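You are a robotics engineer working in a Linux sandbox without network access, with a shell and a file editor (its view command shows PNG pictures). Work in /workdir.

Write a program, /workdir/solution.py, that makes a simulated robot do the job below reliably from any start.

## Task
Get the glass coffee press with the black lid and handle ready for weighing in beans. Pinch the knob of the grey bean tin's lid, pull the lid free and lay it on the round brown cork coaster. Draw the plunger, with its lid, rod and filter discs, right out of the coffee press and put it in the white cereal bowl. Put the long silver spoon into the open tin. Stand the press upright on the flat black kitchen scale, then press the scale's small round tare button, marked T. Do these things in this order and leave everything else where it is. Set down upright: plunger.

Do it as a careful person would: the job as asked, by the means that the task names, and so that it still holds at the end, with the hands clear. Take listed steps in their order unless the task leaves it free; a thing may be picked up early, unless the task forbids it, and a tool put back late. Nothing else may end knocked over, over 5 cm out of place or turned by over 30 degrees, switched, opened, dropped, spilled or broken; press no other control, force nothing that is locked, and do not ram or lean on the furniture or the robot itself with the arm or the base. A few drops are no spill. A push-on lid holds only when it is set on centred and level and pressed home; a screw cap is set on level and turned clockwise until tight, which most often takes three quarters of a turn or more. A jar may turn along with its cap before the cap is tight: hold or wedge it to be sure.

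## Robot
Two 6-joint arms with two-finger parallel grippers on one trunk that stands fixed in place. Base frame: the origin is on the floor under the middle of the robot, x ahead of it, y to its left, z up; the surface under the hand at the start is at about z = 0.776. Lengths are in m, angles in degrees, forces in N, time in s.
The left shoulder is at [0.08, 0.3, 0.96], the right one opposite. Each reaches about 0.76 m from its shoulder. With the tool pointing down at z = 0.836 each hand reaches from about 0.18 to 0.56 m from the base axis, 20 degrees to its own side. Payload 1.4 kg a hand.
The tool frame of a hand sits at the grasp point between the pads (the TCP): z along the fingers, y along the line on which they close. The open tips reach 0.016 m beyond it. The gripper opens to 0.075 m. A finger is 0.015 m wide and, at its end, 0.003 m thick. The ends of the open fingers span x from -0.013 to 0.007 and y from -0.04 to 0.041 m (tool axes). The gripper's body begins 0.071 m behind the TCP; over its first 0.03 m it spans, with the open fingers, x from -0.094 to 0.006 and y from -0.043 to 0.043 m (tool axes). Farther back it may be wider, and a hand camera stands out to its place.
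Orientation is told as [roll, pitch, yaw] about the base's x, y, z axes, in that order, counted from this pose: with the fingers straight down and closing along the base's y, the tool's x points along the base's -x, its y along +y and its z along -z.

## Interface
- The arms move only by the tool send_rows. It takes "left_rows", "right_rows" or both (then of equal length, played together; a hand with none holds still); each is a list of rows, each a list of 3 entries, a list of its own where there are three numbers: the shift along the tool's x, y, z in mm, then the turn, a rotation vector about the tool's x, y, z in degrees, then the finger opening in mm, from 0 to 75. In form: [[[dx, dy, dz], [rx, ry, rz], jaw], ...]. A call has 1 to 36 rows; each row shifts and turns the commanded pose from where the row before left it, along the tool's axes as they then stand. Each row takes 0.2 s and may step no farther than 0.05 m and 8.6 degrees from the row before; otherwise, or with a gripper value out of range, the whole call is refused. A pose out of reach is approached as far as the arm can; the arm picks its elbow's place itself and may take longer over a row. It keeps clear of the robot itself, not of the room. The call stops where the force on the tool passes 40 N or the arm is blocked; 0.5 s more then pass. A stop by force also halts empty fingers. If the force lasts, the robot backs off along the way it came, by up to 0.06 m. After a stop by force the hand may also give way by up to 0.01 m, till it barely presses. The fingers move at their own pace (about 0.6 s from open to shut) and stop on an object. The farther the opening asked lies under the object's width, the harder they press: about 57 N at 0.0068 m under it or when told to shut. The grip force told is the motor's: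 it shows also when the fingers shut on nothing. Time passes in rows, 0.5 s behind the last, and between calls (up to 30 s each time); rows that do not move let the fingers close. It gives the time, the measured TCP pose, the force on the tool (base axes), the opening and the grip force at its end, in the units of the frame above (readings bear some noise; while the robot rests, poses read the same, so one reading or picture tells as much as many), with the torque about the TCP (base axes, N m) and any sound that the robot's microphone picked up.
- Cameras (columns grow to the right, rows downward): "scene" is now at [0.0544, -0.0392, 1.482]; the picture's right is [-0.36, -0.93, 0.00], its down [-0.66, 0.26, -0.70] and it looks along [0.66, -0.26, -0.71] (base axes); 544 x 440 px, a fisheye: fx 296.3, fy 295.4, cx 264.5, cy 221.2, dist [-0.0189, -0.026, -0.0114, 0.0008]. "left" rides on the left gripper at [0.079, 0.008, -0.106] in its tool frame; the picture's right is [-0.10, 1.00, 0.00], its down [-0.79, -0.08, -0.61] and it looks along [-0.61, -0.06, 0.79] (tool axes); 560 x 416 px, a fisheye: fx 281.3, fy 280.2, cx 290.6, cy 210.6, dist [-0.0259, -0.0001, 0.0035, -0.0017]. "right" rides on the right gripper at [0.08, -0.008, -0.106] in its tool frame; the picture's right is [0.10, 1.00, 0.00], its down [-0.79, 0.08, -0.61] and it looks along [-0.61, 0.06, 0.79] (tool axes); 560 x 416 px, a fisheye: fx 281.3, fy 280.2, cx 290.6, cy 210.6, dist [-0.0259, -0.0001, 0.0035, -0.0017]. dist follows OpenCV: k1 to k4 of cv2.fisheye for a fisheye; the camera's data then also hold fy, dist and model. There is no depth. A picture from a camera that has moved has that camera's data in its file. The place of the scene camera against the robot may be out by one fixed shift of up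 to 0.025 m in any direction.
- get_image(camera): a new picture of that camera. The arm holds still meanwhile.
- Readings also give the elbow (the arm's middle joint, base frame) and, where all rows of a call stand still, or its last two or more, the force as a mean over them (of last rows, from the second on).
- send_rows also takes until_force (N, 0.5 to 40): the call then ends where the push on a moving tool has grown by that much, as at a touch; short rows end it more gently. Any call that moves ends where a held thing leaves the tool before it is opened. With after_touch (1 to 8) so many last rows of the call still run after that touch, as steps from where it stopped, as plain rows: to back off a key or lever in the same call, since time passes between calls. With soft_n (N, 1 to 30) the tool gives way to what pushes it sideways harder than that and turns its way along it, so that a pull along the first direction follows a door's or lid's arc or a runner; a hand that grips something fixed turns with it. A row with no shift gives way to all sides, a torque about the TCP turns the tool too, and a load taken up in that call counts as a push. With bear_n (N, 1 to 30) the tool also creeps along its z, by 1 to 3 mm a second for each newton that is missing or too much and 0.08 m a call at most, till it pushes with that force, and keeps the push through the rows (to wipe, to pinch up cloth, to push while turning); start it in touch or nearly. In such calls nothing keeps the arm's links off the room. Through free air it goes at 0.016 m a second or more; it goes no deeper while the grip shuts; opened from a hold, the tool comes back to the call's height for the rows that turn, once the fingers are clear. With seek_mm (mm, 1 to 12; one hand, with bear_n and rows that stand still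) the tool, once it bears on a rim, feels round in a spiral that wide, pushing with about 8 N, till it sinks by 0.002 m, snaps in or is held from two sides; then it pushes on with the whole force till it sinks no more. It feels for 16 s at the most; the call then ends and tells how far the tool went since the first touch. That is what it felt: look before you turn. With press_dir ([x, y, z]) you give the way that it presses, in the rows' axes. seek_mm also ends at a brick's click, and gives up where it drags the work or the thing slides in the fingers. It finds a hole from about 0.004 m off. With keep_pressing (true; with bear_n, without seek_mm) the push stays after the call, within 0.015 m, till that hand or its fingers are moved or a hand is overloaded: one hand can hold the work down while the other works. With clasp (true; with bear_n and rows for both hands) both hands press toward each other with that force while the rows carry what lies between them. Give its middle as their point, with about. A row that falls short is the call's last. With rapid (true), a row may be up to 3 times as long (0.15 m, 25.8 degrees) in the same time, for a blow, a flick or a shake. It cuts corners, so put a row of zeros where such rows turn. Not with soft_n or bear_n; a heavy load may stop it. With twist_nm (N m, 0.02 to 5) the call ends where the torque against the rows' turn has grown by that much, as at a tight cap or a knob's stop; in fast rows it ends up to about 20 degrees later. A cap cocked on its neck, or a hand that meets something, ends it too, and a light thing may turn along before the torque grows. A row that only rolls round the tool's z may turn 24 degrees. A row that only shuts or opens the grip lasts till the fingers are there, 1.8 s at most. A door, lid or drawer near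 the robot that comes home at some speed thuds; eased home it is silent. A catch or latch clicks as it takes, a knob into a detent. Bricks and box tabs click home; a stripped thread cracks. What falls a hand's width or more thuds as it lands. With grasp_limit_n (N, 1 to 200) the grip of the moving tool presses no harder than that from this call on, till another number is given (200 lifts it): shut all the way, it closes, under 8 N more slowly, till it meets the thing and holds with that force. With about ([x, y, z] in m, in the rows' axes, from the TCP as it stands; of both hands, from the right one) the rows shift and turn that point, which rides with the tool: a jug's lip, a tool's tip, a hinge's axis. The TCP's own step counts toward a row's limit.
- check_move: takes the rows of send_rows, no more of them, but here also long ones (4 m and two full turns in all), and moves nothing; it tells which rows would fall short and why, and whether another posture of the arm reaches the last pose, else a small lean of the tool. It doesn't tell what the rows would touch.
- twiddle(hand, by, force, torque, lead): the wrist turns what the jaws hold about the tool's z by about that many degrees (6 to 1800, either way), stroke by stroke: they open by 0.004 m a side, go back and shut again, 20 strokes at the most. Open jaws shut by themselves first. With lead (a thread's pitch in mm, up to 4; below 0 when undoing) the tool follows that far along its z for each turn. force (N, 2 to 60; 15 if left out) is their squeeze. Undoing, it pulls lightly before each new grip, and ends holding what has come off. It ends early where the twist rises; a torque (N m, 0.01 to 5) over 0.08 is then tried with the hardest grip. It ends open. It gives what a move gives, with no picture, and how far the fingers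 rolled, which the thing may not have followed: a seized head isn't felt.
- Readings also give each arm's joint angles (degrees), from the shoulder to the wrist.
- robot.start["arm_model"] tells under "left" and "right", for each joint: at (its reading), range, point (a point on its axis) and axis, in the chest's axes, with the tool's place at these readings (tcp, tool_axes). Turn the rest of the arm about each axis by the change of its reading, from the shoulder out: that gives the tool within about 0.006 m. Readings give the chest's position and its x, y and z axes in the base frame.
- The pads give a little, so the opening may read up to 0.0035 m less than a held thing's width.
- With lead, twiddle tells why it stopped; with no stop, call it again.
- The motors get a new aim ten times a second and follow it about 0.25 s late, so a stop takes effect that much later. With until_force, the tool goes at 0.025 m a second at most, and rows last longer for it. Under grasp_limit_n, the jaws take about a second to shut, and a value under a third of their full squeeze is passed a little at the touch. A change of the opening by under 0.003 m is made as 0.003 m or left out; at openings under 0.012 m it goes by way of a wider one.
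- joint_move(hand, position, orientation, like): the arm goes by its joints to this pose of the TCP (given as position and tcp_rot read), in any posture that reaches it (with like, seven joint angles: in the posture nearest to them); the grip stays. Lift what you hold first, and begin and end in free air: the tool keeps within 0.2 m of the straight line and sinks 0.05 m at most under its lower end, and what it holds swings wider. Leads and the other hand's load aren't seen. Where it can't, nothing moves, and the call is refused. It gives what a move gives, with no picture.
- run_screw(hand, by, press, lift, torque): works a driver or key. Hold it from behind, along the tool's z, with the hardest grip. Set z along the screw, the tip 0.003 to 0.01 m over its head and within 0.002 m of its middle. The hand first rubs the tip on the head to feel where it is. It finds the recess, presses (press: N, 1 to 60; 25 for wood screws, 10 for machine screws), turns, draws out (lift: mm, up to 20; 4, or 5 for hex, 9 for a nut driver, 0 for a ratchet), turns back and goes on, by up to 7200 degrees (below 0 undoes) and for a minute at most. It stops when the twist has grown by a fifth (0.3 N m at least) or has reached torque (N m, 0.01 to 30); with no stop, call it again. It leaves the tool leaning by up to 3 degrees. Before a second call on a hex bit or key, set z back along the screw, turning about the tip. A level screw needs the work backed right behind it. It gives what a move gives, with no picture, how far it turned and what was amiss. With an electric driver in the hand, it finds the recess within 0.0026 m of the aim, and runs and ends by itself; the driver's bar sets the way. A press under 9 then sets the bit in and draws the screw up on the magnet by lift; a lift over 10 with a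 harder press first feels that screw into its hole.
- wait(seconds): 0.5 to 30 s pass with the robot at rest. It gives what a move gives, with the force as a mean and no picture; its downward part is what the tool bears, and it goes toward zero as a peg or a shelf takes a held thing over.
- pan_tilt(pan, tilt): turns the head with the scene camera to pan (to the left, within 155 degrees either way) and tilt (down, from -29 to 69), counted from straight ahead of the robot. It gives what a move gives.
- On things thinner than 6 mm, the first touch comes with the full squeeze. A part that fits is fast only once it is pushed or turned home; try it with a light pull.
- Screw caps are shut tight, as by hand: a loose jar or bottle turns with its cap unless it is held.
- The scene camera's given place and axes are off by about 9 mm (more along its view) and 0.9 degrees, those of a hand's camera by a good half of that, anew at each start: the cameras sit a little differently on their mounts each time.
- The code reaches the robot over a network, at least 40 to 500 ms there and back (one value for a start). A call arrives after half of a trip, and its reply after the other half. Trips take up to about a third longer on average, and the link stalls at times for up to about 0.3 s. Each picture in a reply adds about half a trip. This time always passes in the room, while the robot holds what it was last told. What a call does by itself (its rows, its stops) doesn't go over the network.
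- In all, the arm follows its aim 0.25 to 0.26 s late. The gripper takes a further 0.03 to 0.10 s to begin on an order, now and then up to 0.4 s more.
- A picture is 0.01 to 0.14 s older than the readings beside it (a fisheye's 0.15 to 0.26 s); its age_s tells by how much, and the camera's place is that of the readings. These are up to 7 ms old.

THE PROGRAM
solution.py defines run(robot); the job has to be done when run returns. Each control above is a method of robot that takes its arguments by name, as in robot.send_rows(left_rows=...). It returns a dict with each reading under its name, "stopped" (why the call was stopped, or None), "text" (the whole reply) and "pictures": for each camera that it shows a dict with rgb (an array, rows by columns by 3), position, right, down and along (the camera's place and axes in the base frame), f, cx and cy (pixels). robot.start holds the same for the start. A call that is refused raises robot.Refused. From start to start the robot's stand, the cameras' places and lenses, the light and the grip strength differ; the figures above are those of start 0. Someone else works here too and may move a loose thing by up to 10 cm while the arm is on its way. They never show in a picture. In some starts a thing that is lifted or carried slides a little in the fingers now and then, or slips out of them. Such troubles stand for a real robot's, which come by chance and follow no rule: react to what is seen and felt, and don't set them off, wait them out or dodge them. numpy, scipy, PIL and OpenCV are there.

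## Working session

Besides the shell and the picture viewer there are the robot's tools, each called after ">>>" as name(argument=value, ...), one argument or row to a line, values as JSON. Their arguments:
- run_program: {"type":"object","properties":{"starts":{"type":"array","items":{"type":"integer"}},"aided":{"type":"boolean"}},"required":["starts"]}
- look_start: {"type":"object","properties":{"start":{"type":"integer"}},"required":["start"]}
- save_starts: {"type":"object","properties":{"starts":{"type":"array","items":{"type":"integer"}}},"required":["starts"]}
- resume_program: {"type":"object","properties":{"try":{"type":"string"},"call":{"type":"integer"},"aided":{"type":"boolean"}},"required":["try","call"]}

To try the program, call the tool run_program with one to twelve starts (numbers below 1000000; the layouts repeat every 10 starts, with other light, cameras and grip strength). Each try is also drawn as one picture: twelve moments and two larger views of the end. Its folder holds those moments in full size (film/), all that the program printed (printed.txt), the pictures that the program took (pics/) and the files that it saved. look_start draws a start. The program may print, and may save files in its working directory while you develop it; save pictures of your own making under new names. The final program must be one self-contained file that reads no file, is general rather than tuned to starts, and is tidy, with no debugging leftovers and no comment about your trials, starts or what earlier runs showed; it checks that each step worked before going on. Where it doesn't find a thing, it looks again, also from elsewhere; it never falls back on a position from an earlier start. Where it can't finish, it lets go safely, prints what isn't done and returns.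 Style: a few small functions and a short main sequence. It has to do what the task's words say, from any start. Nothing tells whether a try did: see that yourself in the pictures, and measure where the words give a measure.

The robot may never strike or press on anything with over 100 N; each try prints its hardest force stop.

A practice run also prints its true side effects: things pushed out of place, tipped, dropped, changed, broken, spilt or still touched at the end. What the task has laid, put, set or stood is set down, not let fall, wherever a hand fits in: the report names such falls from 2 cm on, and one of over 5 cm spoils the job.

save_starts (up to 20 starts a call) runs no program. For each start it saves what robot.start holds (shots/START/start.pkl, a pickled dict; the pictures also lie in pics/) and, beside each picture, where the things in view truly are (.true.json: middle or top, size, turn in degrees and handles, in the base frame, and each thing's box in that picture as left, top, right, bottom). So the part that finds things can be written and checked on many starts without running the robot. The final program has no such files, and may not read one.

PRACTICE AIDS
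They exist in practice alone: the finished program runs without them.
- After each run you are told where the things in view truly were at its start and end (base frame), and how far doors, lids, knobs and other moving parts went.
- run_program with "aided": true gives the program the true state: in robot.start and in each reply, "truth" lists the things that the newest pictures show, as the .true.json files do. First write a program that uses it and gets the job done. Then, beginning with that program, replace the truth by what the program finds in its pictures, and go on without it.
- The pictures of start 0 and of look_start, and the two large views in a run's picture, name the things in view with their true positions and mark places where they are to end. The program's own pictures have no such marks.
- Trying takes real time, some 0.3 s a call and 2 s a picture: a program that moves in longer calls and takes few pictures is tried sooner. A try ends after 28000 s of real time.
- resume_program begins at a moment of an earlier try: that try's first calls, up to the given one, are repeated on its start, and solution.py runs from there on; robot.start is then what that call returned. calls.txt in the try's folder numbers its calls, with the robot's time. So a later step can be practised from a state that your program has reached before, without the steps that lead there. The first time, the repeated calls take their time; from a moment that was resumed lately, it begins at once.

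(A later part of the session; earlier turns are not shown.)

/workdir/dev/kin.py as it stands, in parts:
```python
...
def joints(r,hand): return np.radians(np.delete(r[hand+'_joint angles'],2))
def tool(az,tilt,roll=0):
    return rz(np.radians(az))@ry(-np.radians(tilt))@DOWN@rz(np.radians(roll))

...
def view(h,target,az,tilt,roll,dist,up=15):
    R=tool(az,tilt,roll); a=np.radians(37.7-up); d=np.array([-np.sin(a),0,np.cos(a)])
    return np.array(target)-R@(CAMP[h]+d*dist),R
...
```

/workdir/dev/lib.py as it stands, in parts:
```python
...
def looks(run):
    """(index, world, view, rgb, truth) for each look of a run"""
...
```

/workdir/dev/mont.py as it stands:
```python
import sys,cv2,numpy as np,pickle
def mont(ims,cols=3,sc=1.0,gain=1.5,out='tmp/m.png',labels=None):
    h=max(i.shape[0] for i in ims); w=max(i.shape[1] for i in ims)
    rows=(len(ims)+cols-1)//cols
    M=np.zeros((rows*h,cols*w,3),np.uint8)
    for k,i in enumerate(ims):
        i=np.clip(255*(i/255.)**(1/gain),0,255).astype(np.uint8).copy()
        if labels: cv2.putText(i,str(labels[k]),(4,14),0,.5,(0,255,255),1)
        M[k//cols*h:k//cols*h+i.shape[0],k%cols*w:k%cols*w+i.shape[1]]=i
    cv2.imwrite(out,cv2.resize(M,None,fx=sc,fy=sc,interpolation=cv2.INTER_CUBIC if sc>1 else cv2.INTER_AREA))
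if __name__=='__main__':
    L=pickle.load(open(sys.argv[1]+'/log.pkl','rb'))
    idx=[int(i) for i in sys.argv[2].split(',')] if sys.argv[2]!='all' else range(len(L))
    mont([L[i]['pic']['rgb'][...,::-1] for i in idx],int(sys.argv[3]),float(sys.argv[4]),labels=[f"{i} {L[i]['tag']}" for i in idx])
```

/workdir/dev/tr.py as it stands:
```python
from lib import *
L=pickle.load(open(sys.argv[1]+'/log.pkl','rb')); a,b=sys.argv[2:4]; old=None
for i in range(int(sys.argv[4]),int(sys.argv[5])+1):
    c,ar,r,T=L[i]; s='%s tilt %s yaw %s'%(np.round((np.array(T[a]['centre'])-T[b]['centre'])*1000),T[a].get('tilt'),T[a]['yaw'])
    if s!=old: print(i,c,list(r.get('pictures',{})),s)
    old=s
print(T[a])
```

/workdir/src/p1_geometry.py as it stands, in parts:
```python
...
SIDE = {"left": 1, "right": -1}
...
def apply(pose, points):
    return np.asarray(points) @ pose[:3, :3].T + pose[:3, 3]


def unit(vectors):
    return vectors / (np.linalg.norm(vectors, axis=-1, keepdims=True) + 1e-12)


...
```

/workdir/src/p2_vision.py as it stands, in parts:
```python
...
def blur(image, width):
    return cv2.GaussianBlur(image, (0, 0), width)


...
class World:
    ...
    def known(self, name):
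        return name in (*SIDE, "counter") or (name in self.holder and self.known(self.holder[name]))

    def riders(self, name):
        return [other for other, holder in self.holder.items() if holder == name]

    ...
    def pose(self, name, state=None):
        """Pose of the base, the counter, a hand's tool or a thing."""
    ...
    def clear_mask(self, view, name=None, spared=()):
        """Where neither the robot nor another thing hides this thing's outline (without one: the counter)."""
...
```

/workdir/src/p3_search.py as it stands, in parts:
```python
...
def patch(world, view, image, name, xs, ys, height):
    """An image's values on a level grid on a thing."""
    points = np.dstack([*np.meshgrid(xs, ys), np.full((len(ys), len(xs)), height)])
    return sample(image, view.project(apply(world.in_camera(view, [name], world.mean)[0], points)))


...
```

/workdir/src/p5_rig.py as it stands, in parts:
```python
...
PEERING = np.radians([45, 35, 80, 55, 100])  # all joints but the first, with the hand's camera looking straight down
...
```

View /workdir/runs/037_start227/film.png

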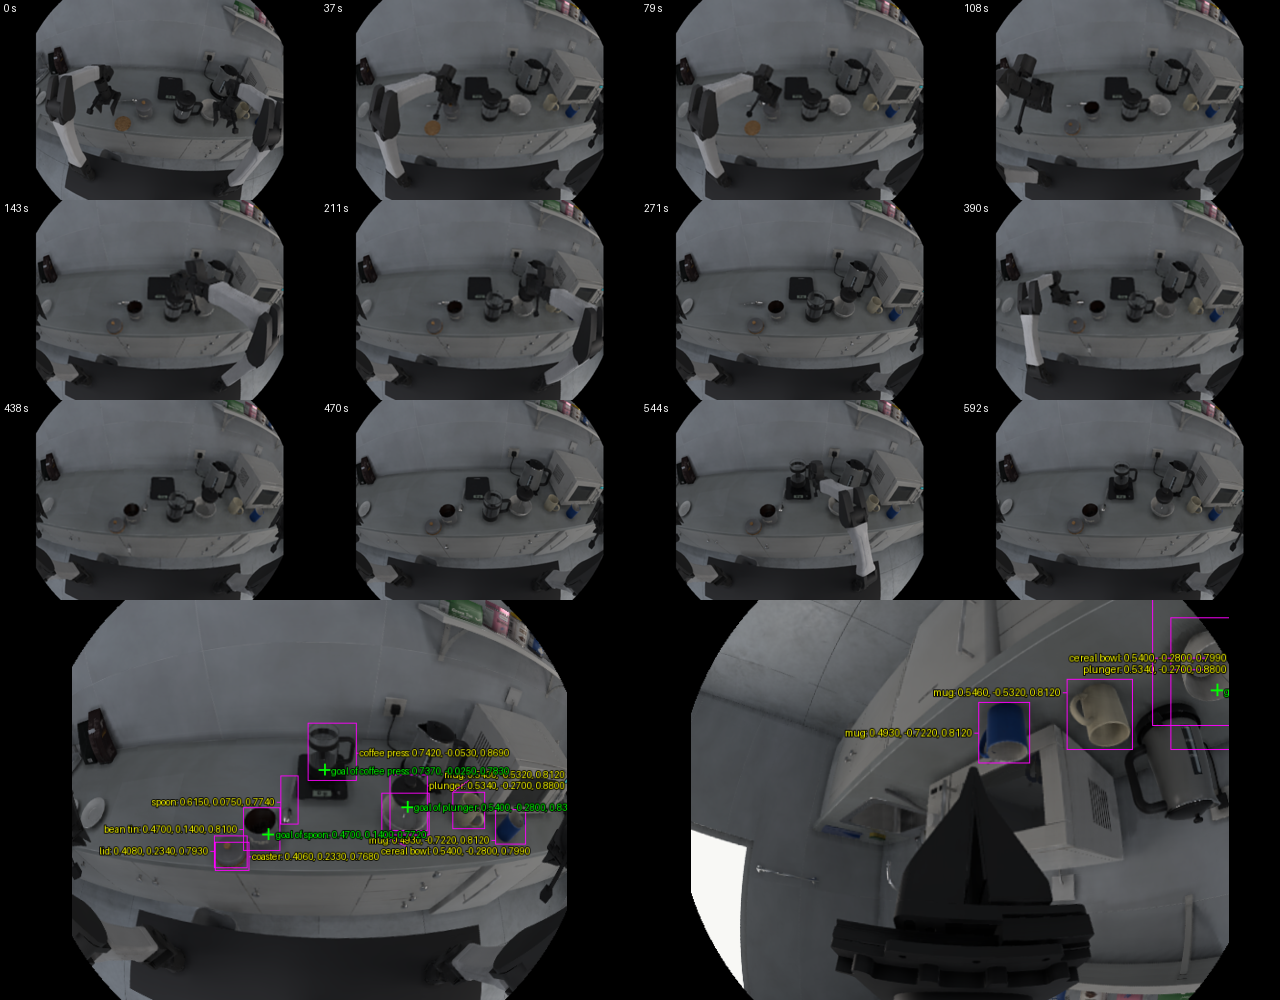

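```bash
cd /workdir && export OMP_NUM_THREADS=1; python3 dev/tr.py runs/037_start227 "cereal bowl" "kitchen scale" 255 310 | cut -c1-150; python3 dev/tr.py runs/037_start227 plunger "cereal bowl" 255 310 | cut -c1-150; python3 dev/tr.py runs/037_start227 spoon "bean tin" 100 245 | cut -c1-200; grep -E "set_jaw 2(2|3)" runs/037_start227/out.txt | cut -c1-130; cat dev/pics.py; python3 dev/pics.py runs/037_start227 56,57,58,59,60,62 3 0.9
```

```text
255 send_rows [] [-181. -256.   25.] tilt 0 yaw -88.0
297 send_rows [] [-179. -254.   25.] tilt 0 yaw -86.0
{'name': 'cereal bowl', 'centre': [0.54, -0.28, 0.799], 'size': [0.15, 0.148, 0.068], 'yaw': -86.0, 'tilt': 0, 'foot_top_z': [0.765, 0.833]}
255 send_rows [] [-1.  0. 82.] tilt 1 yaw -120.0
297 send_rows [] [-7. 11. 81.] tilt 12 yaw -120.0
299 send_rows [] [-6. 11. 81.] tilt 12 yaw -120.0
302 send_rows [] [-6. 10. 81.] tilt 12 yaw -121.0
{'name': 'plunger', 'centre': [0.534, -0.27, 0.88], 'size': [0.098, 0.098, 0.202], 'yaw': -121.0, 'tilt': 12, 'foot_top_z': [0.767, 0.993], 'handles':
100 get_image ['scene'] [ 76. 136. -36.] tilt 0 yaw -88.0
152 send_rows [] [ 73. 191. -36.] tilt 0 yaw -88.0
178 send_rows [] [ 65. 190. -36.] tilt 17 yaw -86.0
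179 send_rows [] [ 64. 190. -36.] tilt 17 yaw -85.0
182 send_rows [] [ 60. 190.  -8.] tilt 16 yaw -85.0
185 send_rows [] [ 69. 208.  -3.] tilt 14 yaw -85.0
188 send_rows [] [ 70. 208.  -2.] tilt 14 yaw -85.0
189 send_rows [] [ 73. 199. -24.] tilt 14 yaw -85.0
190 send_rows [] [ 72. 193. -36.] tilt 15 yaw -85.0
193 send_rows [] [ 72. 193. -36.] tilt 17 yaw -85.0
223 send_rows [] [ 67. 193. -36.] tilt 21 yaw -85.0
226 send_rows [] [ 65. 194. -14.] tilt 35 yaw -82.0
229 send_rows [] [ 50. -37. 152.] tilt 100 yaw -171.0
232 send_rows [] [ 51. -36. 152.] tilt 100 yaw -170.0
233 send_rows [] [ 52. -49.  64.] tilt 101 yaw -164.0
234 send_rows [] [ 52. -49.  60.] tilt 101 yaw -165.0
235 send_rows [] [ 52. -49.  49.] tilt 100 yaw -165.0
236 send_rows [] [ 51. -48.  48.] tilt 100 yaw -165.0
238 send_rows [] [145. -65. -36.] tilt 177 yaw 173.0
{'name': 'spoon', 'centre': [0.615, 0.075, 0.774], 'size': [0.189, 0.039, 0.018], 'yaw': 173.0, 'tilt': 177, 'foot_top_z': [0.762, 0.787], 'handles': [[0.641, 0.072, 0.776]]}
    . set_jaw 22 l 44.2 0 lag [ 0.   1.1  0.5  0.   0.4 -0.3] Fz -2.9 w 0.0205 q [24 29 81 43 94 12]
    . set_jaw 221 l 393.3 24 lag [-0.1 -2.  -0.6  0.4 -1.  -0.2] Fz 5.8 w 0.0236 q [-8 56 67 49 90 86]
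    . set_jaw 222 l 395.0 16 lag [-0.  -2.  -0.5  1.  -0.8 -0.2] Fz 5.8 w 0.0157 q [-8 56 67 50 90 87]
    . set_jaw 223 l 396.6 8 lag [-0.1 -2.  -0.5  1.3 -0.9 -0.3] Fz 5.0 w 0.0086 q [-8 56 67 50 90 86]
    . set_jaw 224 l 402.8 0 lag [-0.1 -2.  -0.5  1.3 -0.9 -0.3] Fz 5.3 w 0.0086 q [-8 56 67 50 90 86]
    . set_jaw 227 l 407.4 0 lag [ 0.1  1.1  0.4  0.1 -0.   0.2] Fz -2.1 w 0.0083 q [-8 54 64 56 90 86]
    . set_jaw 238 l 427.3 12.5 lag [-0.  -0.1 -0.   0.1 -0.1  0. ] Fz 0.3 w 0.0128 q [ 22  21 125 -28  83   0]
    . set_jaw 239 l 428.7 16 lag [-0.1 -0.1 -0.   0.1 -0.2  0. ] Fz 0.7 w 0.0158 q [ 22  21 125 -28  83   0]
import sys,pickle
sys.path.insert(0,'/workdir/dev')
from mont import mont
L=[(a['camera'],r) for c,a,r,t in pickle.load(open(sys.argv[1]+'/log.pkl','rb')) if c=='get_image']
idx=[int(i) for i in sys.argv[2].split(',')] if sys.argv[2]!='all' else range(len(L))
mont([L[i][1]['pictures'][L[i][0]]['rgb'][...,::-1] for i in idx],int(sys.argv[3]),float(sys.argv[4]),labels=[f"{i} {L[i][0]}" for i in idx])
```

View /workdir/tmp/m.png

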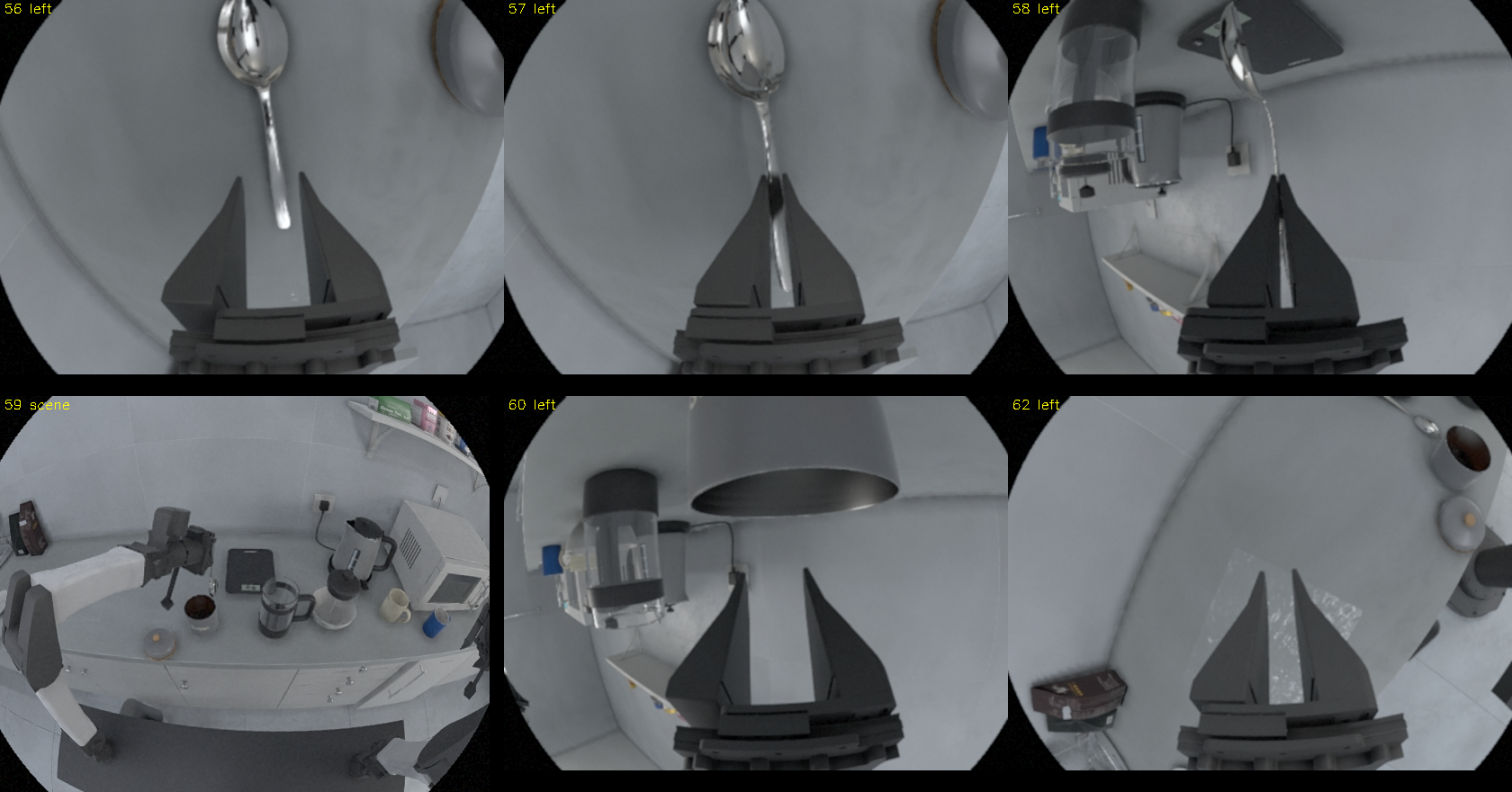

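```bash
cd /workdir && cat > dev/t45.py <<'E'
from lib import *
import re
for run in sorted(glob.glob('runs/0[23]*_start*')):
    if int(run[5:8])<22: continue
    try: LL=list(looks(run))
    except Exception: continue
    out=[]
    for n,w,v,rgb,T in LL:
        h=w.holder.get('spoon')
        if h in SIDE and v.camera==h and 'spoon' in T:
            t=T['spoon']; P=w.pose('spoon'); off=w.pose('tin')[:3,3]+[0,0,.045]-T['bean tin']['centre']
            ax=unit(np.array(t['centre'])-t['handles'][0]); tool=w.pose(h)
            tip=np.array(t['centre'])+off+.094*ax; e=(tip-apply(P,[.094,0,.008]))@tool[:3,:3]
            out.append('%d w%.1f %s'%(n,v.opening[h]*1000,np.round(e*1000).astype(int)))
    if out: print(run[5:],' | '.join(out))
E
OMP_NUM_THREADS=1 python3 dev/t45.py
```

```text
022_start11 28 w1.6 [  4   2 -14] | 29 w1.6 [  5  -1 -11]
022_start17 27 w8.1 [ 1 -5  1] | 28 w8.1 [ 0 -5 -2]
022_start18 29 w8.8 [9 2 2] | 30 w8.8 [ 8  1 -1]
022_start19 26 w8.1 [ 2 -7  0] | 34 w8.4 [ 7 -9  0] | 42 w8.1 [  3 -10   0] | 43 w8.1 [ 1 -9  2]
022_start20 26 w8.1 [ 2 -1  0] | 27 w8.1 [ 1 -2 -4]
022_start34 33 w1.8 [ 5  1 -1] | 34 w1.8 [ 7 -2 -4]
022_start45 27 w2.0 [ 8 11 -3] | 28 w2.0 [14  2 -5]
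022_start5 27 w1.9 [11  7  5] | 28 w1.9 [16  0  0]
022_start54 45 w1.7 [ 3  1 -6] | 46 w1.7 [ 2 -5 -7]
022_start9 27 w1.7 [ 0  1 -4] | 28 w1.7 [ 6 -3 -7]
026_start12 28 w7.8 [ 2 -1  0] | 29 w7.8 [ -1 -12  -6]
026_start54 26 w1.7 [11 -2 -1] | 27 w1.7 [10  5 -3]
026_start66 55 w1.8 [17 -1  2] | 56 w1.8 [ 8 15 -1]
026_start84 27 w1.7 [ 6 -8  3] | 28 w1.9 [ 2 -7 11]
026_start94 26 w1.8 [ 1  0 -2] | 27 w1.8 [  0   9 -10]
026_start95 27 w1.7 [ 4 19 -4] | 28 w1.7 [-14  -2  36]
027_start16 25 w8.3 [ 3 -1  1] | 26 w8.3 [2 0 1]
027_start30 27 w7.8 [-1  2  1] | 28 w7.8 [-4 -1  1]
027_start66 26 w1.8 [ 4  0 -2] | 27 w1.8 [10 -3 -6]
027_start95 25 w1.7 [ 5 10  4] | 26 w1.7 [7 0 4]
028_start200 25 w7.5 [-2 -9  1] | 26 w7.5 [-4 -7 -4]
028_start201 25 w7.2 [-5  7  3] | 26 w7.2 [-7 -2  3]
028_start202 32 w8.2 [9 1 2] | 33 w8.2 [ 5  5 -3]
028_start203 25 w7.7 [-2 -3  0] | 26 w7.7 [-2 -7 -3]
028_start204 25 w8.4 [  5 -10   1] | 26 w8.4 [ 4 -5 -4]
028_start205 33 w8.5 [ 7  0 -4] | 34 w8.5 [ 3 -2 -3]
028_start206 25 w8.0 [ 3 -5  0] | 26 w8.0 [ 1 -8  7]
028_start207 24 w8.4 [ 3 -8  2] | 25 w8.4 [ 3 -5  0]
028_start208 26 w7.7 [ 2 -9  1] | 27 w7.7 [ 1 -6 -4]
028_start209 28 w8.0 [ 0 -4 -3] | 29 w8.0 [-2 -6 -4]
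028_start210 26 w1.6 [ 4  3 -5] | 27 w1.6 [ 3  1 -1]
028_start211 25 w7.4 [-8 -3  1] | 26 w7.3 [-10   0  -2]
030_start206 25 w7.7 [ 0 -6 -2] | 26 w7.7 [-2 -5 -1]
030_start212 26 w8.1 [1 1 0] | 27 w8.1 [1 1 3]
030_start213 26 w8.0 [ 1 -4  1] | 27 w8.0 [ 2 -5  0]
030_start214 24 w7.9 [-2 -3  1] | 25 w7.9 [-2  0  2]
030_start215 40 w1.6 [ 1  4 -7] | 41 w1.6 [ 4 -5 -2]
030_start216 25 w8.3 [4 2 1] | 26 w8.3 [ 3  0 -1]
030_start217 25 w8.2 [ 6 -5  0] | 26 w8.2 [ 4 -9 -5]
030_start218 25 w8.4 [4 0 1] | 26 w8.4 [ 3 -7 -2]
030_start219 25 w8.6 [ 6 -2 -2] | 26 w8.6 [ 3 -3  0]
030_start220 29 w7.7 [-2 -8  2] | 30 w7.7 [-4 -9 -2]
030_start221 25 w7.6 [-4  2 -1] | 26 w7.6 [-5  3  1]
031_start215 26 w1.6 [-3 -1 -2] | 27 w1.6 [ 3  2 -3]
031_start222 27 w7.7 [2 2 0] | 28 w7.7 [-1  5  3]
031_start34 26 w1.8 [11  1 -3] | 27 w1.8 [16 -4 -7]
031_start45 26 w1.6 [ 0 -1 -8] | 27 w1.6 [-5 -6  0]
031_start5 26 w1.9 [ 3  1 -7] | 27 w1.9 [ 0 -6 -1]
031_start84 26 w1.7 [-1 -4 -8] | 27 w1.7 [-12 -12  -3]
033_start11 32 w1.6 [  0  -3 -14] | 33 w1.6 [ -2  -8 -12]
033_start223 24 w8.4 [ 3 -3  2] | 25 w8.4 [ 1  1 -2]
033_start224 25 w7.8 [ 1 -4  0] | 26 w7.8 [-1 -8 -2]
033_start54 26 w1.7 [ 4  0 -2] | 27 w1.7 [ 7  1 -6]
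033_start66 26 w1.8 [-6 -3 -5] | 27 w1.8 [-1  1 -9]
033_start9 25 w2.0 [ 4 -2 -4] | 26 w2.0 [ 8  4 -8]
033_start94 33 w1.8 [ 0  1 -5] | 34 w1.8 [ 4  1 -5]
033_start95 40 w1.7 [-3 -1 -3] | 41 w1.7 [-1  2  0]
035_start225 32 w8.5 [4 1 3] | 33 w8.5 [-2 -2 18]
035_start226 25 w8.0 [ 2 -4  0] | 26 w8.0 [ 1 -6  1]
035_start227 25 w8.1 [ 3 -4  0] | 26 w8.1 [ 2 -9 -2]
035_start228 33 w8.4 [8 0 5] | 34 w8.6 [8 3 5]
035_start94 33 w1.8 [-5 -1 -1] | 34 w1.8 [-3 -3 -4]
035_start95 26 w2.0 [14  4  2] | 27 w2.0 [15 -1  0]
036_start223 24 w7.3 [-2  5  3] | 25 w7.3 [-4  4  0]
037_start226 39 w8.4 [ 7 -7  2] | 40 w8.4 [ 8 -7  0] | 50 w8.4 [ 5 -6  1] | 51 w8.4 [  4 -13  -1]
037_start227 46 w8.6 [ 8 -5  3] | 47 w8.6 [ 9 -6  1] | 57 w8.3 [-7 -9 40] | 58 w1.8 [-11 -17  38]
037_start95 43 w2.0 [ 6  3 -7] | 44 w2.0 [ 8  2 -7]
```

```bash
cd /workdir && export OMP_NUM_THREADS=1; grep -A9 "look 61 scene" runs/037_start227/out.txt | grep search; python3 dev/pics.py runs/037_start227 63,64,65 3 0.9; cat > dev/t46.py <<'E'
from lib import *
def val(world,view):
    ticks = np.linspace(-0.04, 0.04, 41)
    mouth = np.hypot(*np.meshgrid(ticks, ticks)) < 0.037
    light, clear = (patch(world, view, image, "tin", ticks, ticks, 0.09) for image in (view.maps[..., 0], world.clear_mask(view, "tin", ["spoon"])))
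    streaks = cv2.morphologyEx(blur(light, 1), cv2.MORPH_TOPHAT, np.ones((11, 11))) * clear
    return np.percentile(streaks[mouth], 98)
import collections
D=collections.defaultdict(list)
for run in sorted(glob.glob('runs/0[23]*_start*')):
    if int(run[5:8])<22: continue
    try: LL=list(looks(run))
    except Exception: continue
    for n,w,v,rgb,T in LL:
        if w.holder.get('lid')=='coaster' and w.known('tin') and 'spoon' in T and not any(w.riders(h) for h in SIDE):
            if v.camera!='scene' and abs(w.joints[v.camera][1:]-PEERING).max()>.1: continue
            inside=T['spoon']['centre'][2]>T['bean tin']['centre'][2]
            D[v.camera=='scene',inside].append((round(float(val(w,v)),2),run[5:].replace('start','')+':%d'%n))
for k,x in D.items():
    x.sort(); print('scene,inside',k,len(x),x[:5],x[-8:])
E
python3 dev/t46.py
```

```text
    search [(0.46, [0.55, 0.54]), (0.43, [0.59, 0.05]), (0.43, [0.52, 0.61])]
    search [(0.41, [0.59, 0.5]), (0.35, [0.74, 0.72]), (0.34, [0.52, 0.14])]
    search [(0.4, [0.61, 0.08]), (0.35, [0.24, -0.07]), (0.33, [0.49, -0.18])]
    search [(0.4, [0.6, 0.08]), (0.38, [0.59, -0.35]), (0.37, [0.58, -0.36])]
scene,inside (True, False) 412 [(0.0, '026_12:20'), (0.0, '026_12:21'), (0.0, '026_12:8'), (0.0, '026_12:9'), (0.03, '028_209:20')] [(0.32, '022_16:119'), (0.32, '022_16:153'), (0.32, '022_16:23'), (0.32, '022_16:33'), (0.32, '022_16:68'), (0.32, '022_16:85'), (0.33, '022_16:34'), (0.34, '022_16:102')]
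scene,inside (False, False) 872 [(0.0, '022_16:103'), (0.0, '022_16:107'), (0.0, '022_16:108'), (0.0, '022_16:111'), (0.0, '022_16:112')] [(0.35, '022_16:169'), (0.35, '022_16:49'), (0.35, '022_16:67'), (0.35, '022_16:83'), (0.36, '022_16:100'), (0.36, '022_16:168'), (0.37, '022_16:134'), (0.37, '022_16:152')]
scene,inside (True, True) 369 [(0.0, '026_12:32'), (0.0, '026_12:49'), (0.0, '026_12:50'), (0.0, '026_12:57'), (0.0, '026_12:58')] [(1.49, '022_18:36'), (1.5, '030_221:29'), (1.51, '036_223:29'), (1.52, '036_223:28'), (1.54, '022_18:43'), (1.55, '022_18:44'), (1.57, '036_223:43'), (1.57, '036_223:44')]
scene,inside (False, True) 132 [(0.0, '026_12:33'), (0.0, '026_12:37'), (0.0, '026_12:38'), (0.0, '026_12:39'), (0.0, '026_12:40')] [(1.15, '026_84:135'), (1.17, '026_84:102'), (1.19, '026_84:85'), (1.21, '026_84:136'), (1.22, '026_84:68'), (1.23, '026_84:51'), (1.24, '026_84:34'), (1.25, '026_84:119')]
```

View /workdir/tmp/m.png

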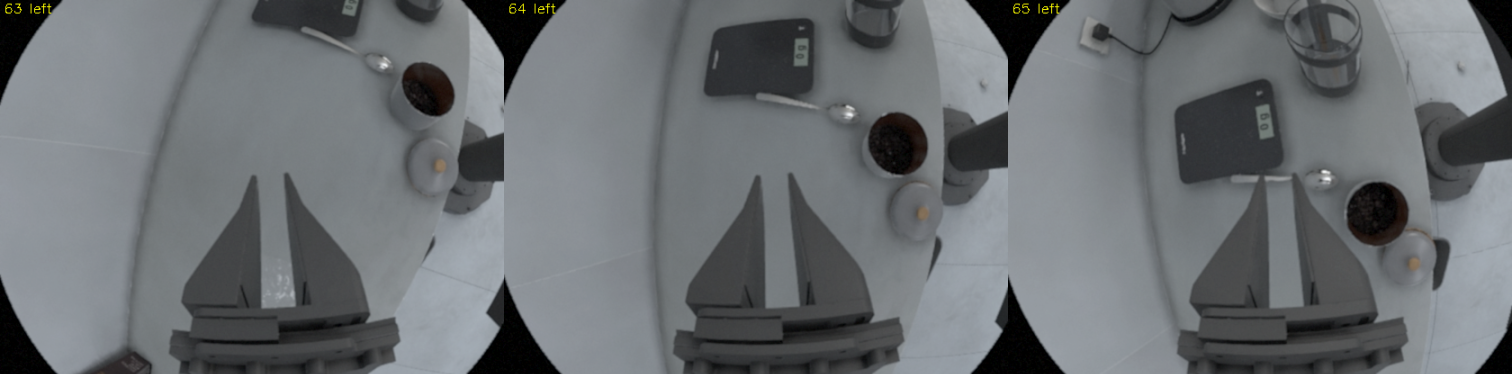

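```bash
cd /workdir && cat >> dev/t46.py <<'E'
R=collections.defaultdict(lambda:[[],[]])
for (sc,ins),x in D.items():
    if ins:
        for v,k in x: R[k.split(':')[0]][sc].append((int(k.split(':')[1]),v))
print(sorted((sorted(s)[0][1],k,[v for _,v in sorted(h)[:8]]) for k,(h,s) in R.items() if s)[:16])
print([x for x in D[False,False] if x[1].startswith('037_227')][-5:],[x for x in D[True,False] if x[1].startswith('037_227')][-3:])
for sc in (True,False): print([x for x in D[sc,False] if not x[1].startswith('022_16')][-8:])
E
OMP_NUM_THREADS=1 python3 dev/t46.py | tail -4
```

```text
[(0.0, '026_12', [0.0, 0.62, 0.31, 0.15, 0.0, 0.0, 0.0, 0.0]), (0.24, '035_95', [0.92, 0.89, 0.99, 1.04]), (0.39, '026_84', [0.72, 1.12, 1.24, 1.0, 0.0, 0.0, 0.22, 0.83]), (0.4, '022_54', []), (0.41, '033_54', []), (0.42, '022_34', []), (0.46, '026_54', []), (0.46, '033_11', []), (0.47, '031_34', []), (0.5, '022_9', []), (0.53, '022_45', []), (0.54, '031_84', []), (0.54, '033_66', []), (0.55, '022_5', []), (0.57, '033_94', []), (0.59, '026_94', [])]
[(0.17, '037_227:54'), (0.21, '037_227:62'), (0.22, '037_227:64'), (0.27, '037_227:63'), (0.3, '037_227:65')] [(0.12, '037_227:66'), (0.13, '037_227:73'), (0.2, '037_227:61')]
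[(0.18, '022_45:8'), (0.18, '026_16:31'), (0.18, '030_214:8'), (0.19, '035_228:18'), (0.2, '026_16:11'), (0.2, '037_227:61'), (0.21, '026_16:33'), (0.23, '035_228:19')]
[(0.25, '030_84:49'), (0.25, '035_228:23'), (0.26, '030_84:48'), (0.27, '031_84:23'), (0.27, '037_227:63'), (0.29, '030_84:42'), (0.29, '033_95:30'), (0.3, '037_227:65')]
```

```bash
cd /workdir && tail -32 runs/037_start226/out.txt | cut -c1-200 | uniq; echo; awk '/DONE setcounter/{c++} c>=1' runs/037_start95/out.txt | grep -v "search\|look\|released\|route" | cut -c1-150 | sed -n '1,64p'
```

```text
    . bear 236 r 414.7 4.1 lag [ 0.   0.9  1.4  5.3  0.  -1.8] Fz -3.8 w 0.0129 q [ 28  17 154 -59 118   9]
    . move 237 r 417.1 err [-1 -2  0] 0.3 lag [ 0.   1.6  2.   4.6  0.2 -1.5] Fz -6.8 w 0.0129 q [ 28   4 152 -43 117   9]
    . set_jaw 238 r 418.6 0 lag [ 0.   1.6  2.   4.6  0.2 -1.5] Fz -7.3 w 0.0129 q [ 28   4 152 -43 117   9]
  look 58 right plunger:0.84/60(8,-6,-3 t2/2) press:0.56/128(6,-8,-2 y0) scale:0.28/34w0.32(9,-3,-2 y0) bowl:0.59/50(7,-7,-2) 
TROUBLE forced
    . reach 240 r 420.5 err [-1  0 -1] 0.3 lag [-0.3  0.6  1.7  5.9 -0.6 -1.6] Fz -2.5 w 0.0129 q [ 29   4 151 -44 118   8]
  look 59 right plunger:0.85/62(8,-6,-3 t2/2) press:0.55/129(4,-6,-2 y1) scale:0.32/34w0.36(9,-3,-2 y0) bowl:0.59/48(7,-7,-2) 
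  look 60 scene lid:0.66/135(4,-1,0) plunger:0.74/58(8,-6,-3 t2/2) press:0.71/82(5,-6,-2 y1) scale:0.79/98(9,-3,-2 y0) tin:0.66/84(4,-2,-2) 
    . move 243 r 422.7 err [0 0 0] 0.0 lag [-0.3  0.9  1.6  5.8 -0.  -1.6] Fz -3.2 w 0.0129 q [ 29   4 151 -44 118   8]
    . move 244 r 425.0 err [-2 -1 -3] 0.5 lag [-0.2  0.7  0.8  6.   0.  -1.6] Fz -2.3 w 0.0129 q [ 29  14 154 -56 118   8]
    . settle 245 r 426.0 err [-1  0 -1] 0.3 lag [-0.1  1.   1.1  5.5  0.1 -1.7] Fz 0.5 w 0.0129 q [ 29  14 154 -56 118   7]
    . move 246 r 427.7 err [1 0 3] 0.9 lag [ 0.1  0.3  0.7  5.3 -0.1 -1.8] Fz 0.4 w 0.0129 q [ 28  18 154 -61 118   8]
    . bear 247 r 429.3 0.0 lag [-0.  -0.7 -0.2 -0.1 -0.4  0.1] Fz 3.3 w 0.0129 q [ 28  18 154 -61 117   8]
    . set_jaw 249 r 433.3 13.4 lag [ 0.1 -0.  -0.1  0.1  0.   0. ] Fz 0.0 w 0.0136 q [ 28  18 154 -61 117   8]
    . set_jaw 250 r 434.8 16.9 lag [ 0.1 -0.  -0.   0.1  0.   0. ] Fz 0.1 w 0.0168 q [ 28  18 154 -61 117   8]
    . set_jaw 251 r 436.4 44 lag [ 0.1 -0.  -0.   0.1  0.   0. ] Fz 0.1 w 0.0437 q [ 28  18 154 -61 117   8]
    . move 252 r 439.1 err [ 0  0 -1] 0.2 lag [-0.1  0.6 -0.5 -0.3 -0.2 -0.2] Fz -3.3 w 0.0437 q [ 34   8 162 -58 122  10]
  released lid(4,-1,0) plunger(8,-6,-3 t2/2) press(4,-7,-2 y0) scale(9,-3,-2 y0) tin(4,-2,-2) coaster(3,-4,-2) bowl(7,-7,-2) spoon(0,3,15 y-1 t59/48)
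  look 61 right right:0.70/114 plunger:0.83/41(7,-7,-3 t2/2) press:0.68/211(4,-6,-3 y0) bowl:0.40/91w0.41(7,-8,-2) 
DONE setcounter
TROUBLE there is no free way for the right arm
Not done (there is no free way for the right arm): standing the press on the scale; taring the scale
TROUBLE there is no free way for the right arm
END cpu 79

DONE setcounter
  spoon True 0.63 (6,3,-2 y5 t0/4)
  not yet spoon
GRIP spoon left z [-0.    0.71 -0.71] turn 0.0 cpu 59
    . reach 230 l 438.7 err [1 1 2] 0.3 lag [-0.2 -0.8  0.4  0.6 -0.3 -0.3] Fz 1.1 w 0.032 q [25 40 86  5 96 93]
  spoon True 0.68 (-1,5,-2 y0 t0/4)
    . reach 232 l 441.0 err [1 3 2] 0.4 lag [-0.1 -1.1  1.2 -1.2  0.1  0.1] Fz 0.7 w 0.032 q [23 59 66  6 91 88]
  spoon True 0.67 (-4,6,-2 y0 t0/4)
    . move 234 l 444.3 err [1 0 7] 0.8 lag [-0.2 -1.6  1.2 -1.2 -0.3 -0.2] Fz 1.8 w 0.032 q [24 70 50 11 91 88]
    . bear 235 l 445.6 -2.5 lag [-0.2 -2.3 -0.7 -2.6 -0.6  0.3] Fz 4.4 w 0.0316 q [24 71 49 12 91 89]
    . steer [ 6. -2.  0.] [0.6814, -0.0144, 0.8192] [-10.0, 5.3, 6.3]
    . steer [  0.   0. -11.] [0.6821, -0.0148, 0.8185] [-6.5, 4.5, 9.1]
    !! 238 {'stopped': 'stopped in row 1 (left hand): the force on the tool passed its limit at 40 N (the readings are from after the stop); the comma
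TROUBLE stopped in row 1 (left hand): the force on the tool passed its limit at 40 N (the readings are from after the stop); the commanded pose is now
    . set_jaw 240 l 452.3 24.3 lag [ 0.  -0.2  0.  -2.  -0.1  0.2] Fz -2.4 w 0.0238 q [23 73 44 13 91 89]
    . set_jaw 241 l 453.8 27.8 lag [-0.  -0.1 -0.  -2.1 -0.1  0.2] Fz -1.4 w 0.0279 q [23 73 44 13 91 89]
    . set_jaw 242 l 455.5 32 lag [ 0.1 -0.5  0.5 -3.   0.   0.3] Fz -2.4 w 0.032 q [23 72 44 12 91 89]
    . move 243 l 458.2 err [ 7 -3 18] 3.7 lag [ 0.1 -0.6  0.6 -2.9  0.1  0.4] Fz -1.1 w 0.032 q [23 58 65  2 91 89]
TROUBLE the fingers missed the spoon
  spoon True 0.62 (6,3,-3 y8 t0/14)
  not yet spoon
GRIP spoon left z [-0.    0.71 -0.71] turn 0.0 cpu 83
    . reach 272 l 536.6 err [-1  0  0] 0.2 lag [-0.2 -0.8  0.9  0.2 -0.4 -0.4] Fz -0.2 w 0.032 q [26 41 84  6 96 93]
  spoon True 0.68 (-1,5,-3 y0 t0/14)
    . reach 274 l 539.1 err [1 1 1] 0.4 lag [ 0.1 -0.6  0.5 -0.9  0.1  0.5] Fz 1.7 w 0.032 q [23 62 61  8 89 87]
  spoon True 0.68 (-1,5,-3 y0 t0/14)
    . move 276 l 542.4 err [ 3  1 11] 1.1 lag [-0.4 -1.8  1.  -0.9 -0.4 -0.1] Fz 3.0 w 0.032 q [23 75 40 16 89 86]
    . bear 277 l 543.7 -2.5 lag [-0.4 -2.2 -1.6 -2.1 -0.9  0.4] Fz 4.7 w 0.0316 q [23 76 38 17 89 86]
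    . steer [  0.   0. -11.] [0.6906, -0.0165, 0.8206] [-3.2, 2.7, 9.3]
    !! 279 {'stopped': 'stopped in row 1 (left hand): the force on the tool passed its limit at 40 N (the readings are from after the stop); the comma
TROUBLE stopped in row 1 (left hand): the force on the tool passed its limit at 40 N (the readings are from after the stop); the commanded pose is now
    . set_jaw 281 l 548.7 24.3 lag [ 0.1 -0.4  1.  -2.7  0.   0.3] Fz -2.0 w 0.0238 q [23 76 39 14 89 86]
    . set_jaw 282 l 550.4 27.8 lag [ 0.  -0.3  0.9 -2.6 -0.1  0.3] Fz -2.9 w 0.0279 q [23 76 38 14 89 86]
    . set_jaw 283 l 552.0 32 lag [ 0.1 -0.4  1.  -2.7  0.   0.3] Fz -1.4 w 0.032 q [23 76 39 14 89 86]
    . move 284 l 554.8 err [ 6 -4 15] 3.2 lag [ 0.3 -0.3  0.1 -2.3  0.   0.7] Fz -1.7 w 0.032 q [23 60 62  3 89 87]
TROUBLE the fingers missed the spoon
  spoon True 0.57 (6,-3,-3 y3 t0/14)
  not yet spoon
GRIP spoon left z [-0.17  0.75 -0.63] turn 0.0 cpu 128
    . reach 337 l 710.0 err [1 3 1] 0.3 lag [-0.1 -0.9  0.8  0.3 -0.4 -0.4] Fz 0.1 w 0.032 q [ 28  41  90  -5 101  89]
  spoon True 0.68 (-1,0,-3 y0 t0/14)
    . reach 339 l 712.3 err [-1  0  2] 0.3 lag [ 0.2 -1.1  1.2 -1.   0.3  0.5] Fz 1.6 w 0.032 q [27 59 69 -2 98 87]
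  spoon True 0.67 (-2,1,-3 y-1 t0/14)
    . move 341 l 715.5 err [2 0 9] 1.0 lag [ 0.1 -1.5  1.  -1.3  0.3  0.4] Fz 1.9 w 0.032 q [25 72 49  4 96 85]
    . bear 342 l 717.1 -2.5 lag [ 0.1 -2.3 -0.7 -3.4 -0.   0.7] Fz 4.4 w 0.0316 q [25 73 48  4 96 84]
    . steer [ 5. -3.  0.] [0.6936, -0.0278, 0.8217] [-9.3, 5.1, 6.3]
    . steer [  0.   0. -12.] [0.6952, -0.0296, 0.821] [-2.8, 0.7, 8.9]
    !! 345 {'stopped': 'stopped in row 1 (left hand): the force on the tool passed its limit at 40 N (the readings are from after the stop); the comma
TROUBLE stopped in row 1 (left hand): the force on the tool passed its limit at 40 N (the readings are from after the stop); the commanded pose is now
    . set_jaw 347 l 724.0 24.3 lag [ 0.   0.1 -0.8 -1.5 -0.   0.1] Fz -1.4 w 0.0238 q [25 75 41  7 95 84]
    . set_jaw 348 l 725.5 27.8 lag [ 0.  -0.1 -0.5 -1.7  0.   0.2] Fz -1.9 w 0.0275 q [25 75 41  7 95 84]
    . set_jaw 349 l 727.2 32 lag [ 0.  -0.1 -0.5 -1.8  0.   0.2] Fz -1.4 w 0.0316 q [25 75 41  7 95 84]
    . move 350 l 730.0 err [ 6 -4 19] 3.8 lag [-0.  -0.6  0.5 -2.9 -0.1  0.2] Fz -0.1 w 0.0316 q [26 59 66 -5 96 85]
TROUBLE the fingers missed the spoon
  spoon True 0.53 (7,-2,-4 y0 t0/14)
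  not yet spoon
GRIP spoon left z [-0.34  0.77 -0.54] turn 0.0 cpu 175
    . reach 403 l 888.2 err [1 0 2] 0.1 lag [-0.3 -0.7  0.2  0.7 -0.4 -0.4] Fz 1.7 w 0.0316 q [ 29  43  95 -19 101  82]
  spoon True 0.64 (1,2,-4 y-3 t0/14)
    . reach 405 l 890.5 err [1 0 2] 0.3 lag [ 0.2 -0.8  0.6 -0.7  0.5  0.2] Fz 1.5 w 0.0316 q [ 26  61  71 -14  98  79]
  spoon True 0.64 (-2,5,-4 y-3 t0/14)
    . move 407 l 893.5 err [1 0 9] 0.9 lag [ 0.2 -1.6  1.2 -1.2  0.4  0.4] Fz 2.0 w 0.0316 q [26 73 53 -7 97 79]
    . bear 408 l 895.1 -2.5 lag [ 0.2 -2.4 -0.4 -3.7 -0.   0.9] Fz 4.1 w 0.0313 q [26 73 52 -7 97 79]
    . steer [ 7. -7.  0.] [0.701, -0.0338, 0.821] [-8.6, 4.3, 6.3]
```

```bash
cd /workdir && sed -n '276,283p' runs/037_start95/calls.txt | cut -c1-200; cat > solution.py <<'E'
def run(robot):
    for jaw in (24,16,8,0):
        r=robot.send_rows(left_rows=[[[0,0,0],[0,0,0],jaw]]*4)
        print(jaw,r['stopped'],r['left_position'],r['left_force'],r['left_width'],r['left_joint angles'])
E
```

```text
276 542.4 s send_rows
277 543.7 s send_rows
278 544.8 s send_rows
279 545.8 s send_rows
280 547.1 s send_rows
281 548.7 s send_rows
282 550.4 s send_rows
283 552.0 s send_rows
```

>>> resume_program(
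  try="037_start95",
  call=278,
)

```text
start 95: the program ran to its end; ended at 551 s after 4 calls; force stops 2, the hardest at 40 N; side effects: none; picture: runs/038_start95/film.png
truly, at the start (base frame, m): bean tin middle [0.591, -0.162, 0.827], turned -91.0 degrees; plunger middle [0.586, -0.382, 0.906], turned -91.0 degrees; cereal bowl middle [0.612, -0.563, 0.816], turned -91.0 degrees; spoon middle [0.674, -0.034, 0.791], turned -91.0 degrees; coffee press middle [0.585, -0.409, 0.869], turned -91.0 degrees; kitchen scale pan top [0.825, -0.317, 0.8], turned -91.0 degrees; lid middle [0.591, -0.162, 0.88], turned -91.0 degrees; coaster middle [0.508, -0.04, 0.785], turned -91.0 degrees; clear plastic bag middle [0.702, 0.365, 0.783], its own corners [[0.558, 0.511, 0.785], [0.591, 0.188, 0.784], [0.847, 0.214, 0.785], [0.815, 0.537, 0.784]], 100% lying open; saucer middle [0.64, 0.632, 0.793], turned -11.0 degrees; kitchen scale middle [0.807, -0.317, 0.791], turned -91.0 degrees
truly, at the end (base frame, m): bean tin middle [0.592, -0.162, 0.827], turned -91.0 degrees; plunger middle [0.612, -0.564, 0.899], turned -110.0 degrees; cereal bowl middle [0.612, -0.563, 0.816], turned -91.0 degrees; spoon middle [0.691, -0.038, 0.791], turned -121.0 degrees; coffee press middle [0.585, -0.409, 0.869], turned -91.0 degrees; kitchen scale pan top [0.825, -0.317, 0.8], turned -91.0 degrees; lid middle [0.511, -0.038, 0.81], turned -72.0 degrees; coaster middle [0.509, -0.04, 0.785], turned -91.0 degrees; kitchen scale middle [0.807, -0.317, 0.791], turned -91.0 degrees; clear plastic bag middle [0.702, 0.365, 0.783], its own corners [[0.558, 0.511, 0.785], [0.591, 0.188, 0.784], [0.847, 0.214, 0.785], [0.815, 0.537, 0.784]], 100% lying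 open
truly, parts that move: kettle switch turns from 0 (shut) to 14 (open) degrees: 0 at the start, 0 to 0 on the way, 0 at the end; kettle lid turns from 0 (shut) to 82 (open) degrees: -0 at the start, -0 to -0 on the way, -0 at the end; top cutlery unit drawer slides from 0 (shut) to 437 (open) mm: 0 at the start, 0 to 0 on the way, 0 at the end
24 stopped in row 1 (left hand): the force on the tool passed its limit at 40 N (the readings are from after the stop); the commanded pose is now the measured one [0.6928, -0.0162, 0.8236] [0.8, 0.6, 1.1] 0.0238 [22.8, 76.0, 0.0, 37.7, 16.4, 89.3, 86.1]
16 None [0.6928, -0.0161, 0.8236] [0.5, -0.4, 1.0] 0.0156 [22.8, 76.0, 0.0, 37.7, 16.4, 89.3, 86.1]
8 None [0.6928, -0.016, 0.8235] [0.3, -0.2, 0.6] 0.0075 [22.8, 76.0, 0.0, 37.7, 16.4, 89.3, 86.1]
0 None [0.6928, -0.016, 0.8235] [0.1, 0.5, 0.0] 0.0 [22.8, 76.0, 0.0, 37.7, 16.4, 89.3, 86.1]
```

```bash
cd /workdir && cat > solution.py <<'E'
def run(robot):
    for jaw,g in ((0,6),(0,200)):
        r=robot.send_rows(left_rows=[[[0,0,0],[0,0,0],jaw]]*4,grasp_limit_n=g)
        print(jaw,r['time_s'],r['stopped'],r['left_position'],r['left_force'],r['left_width'],r['left_gripper_force'],r['left_joint angles'])
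E
```

```text
(no output)
```

>>> resume_program(
  try="037_start95",
  call=278,
)

```text
start 95: the program ran to its end; ended at 550 s after 2 calls; force stops 0; side effects: coffee spoon is still touched; picture: runs/039_start95/film.png
truly, at the start (base frame, m): bean tin middle [0.591, -0.162, 0.827], turned -91.0 degrees; plunger middle [0.586, -0.382, 0.906], turned -91.0 degrees; cereal bowl middle [0.612, -0.563, 0.816], turned -91.0 degrees; spoon middle [0.674, -0.034, 0.791], turned -91.0 degrees; coffee press middle [0.585, -0.409, 0.869], turned -91.0 degrees; kitchen scale pan top [0.825, -0.317, 0.8], turned -91.0 degrees; lid middle [0.591, -0.162, 0.88], turned -91.0 degrees; coaster middle [0.508, -0.04, 0.785], turned -91.0 degrees; clear plastic bag middle [0.702, 0.365, 0.783], its own corners [[0.558, 0.511, 0.785], [0.591, 0.188, 0.784], [0.847, 0.214, 0.785], [0.815, 0.537, 0.784]], 100% lying open; saucer middle [0.64, 0.632, 0.793], turned -11.0 degrees; kitchen scale middle [0.807, -0.317, 0.791], turned -91.0 degrees
truly, at the end (base frame, m): bean tin middle [0.592, -0.162, 0.827], turned -91.0 degrees; plunger middle [0.612, -0.564, 0.899], turned -110.0 degrees; cereal bowl middle [0.612, -0.563, 0.816], turned -91.0 degrees; spoon middle [0.681, -0.032, 0.794], turned -131.0 degrees; coffee press middle [0.585, -0.409, 0.869], turned -91.0 degrees; kitchen scale pan top [0.825, -0.317, 0.8], turned -91.0 degrees; lid middle [0.511, -0.038, 0.81], turned -72.0 degrees; coaster middle [0.509, -0.04, 0.785], turned -91.0 degrees; kitchen scale middle [0.807, -0.317, 0.791], turned -91.0 degrees; clear plastic bag middle [0.702, 0.365, 0.783], its own corners [[0.558, 0.511, 0.785], [0.591, 0.188, 0.784], [0.847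, 0.214, 0.785], [0.815, 0.537, 0.784]], 100% lying open
0 548.4 None [0.6918, -0.0168, 0.8144] [-6.6, 4.2, 6.7] 0.0024 9.2 [22.9, 76.5, 0.0, 38.9, 14.8, 89.4, 86.2]
0 549.9 None [0.6919, -0.0171, 0.8143] [-2.0, 1.4, 5.2] 0.0017 52.6 [23.0, 76.5, 0.0, 39.0, 14.5, 89.4, 86.2]
```

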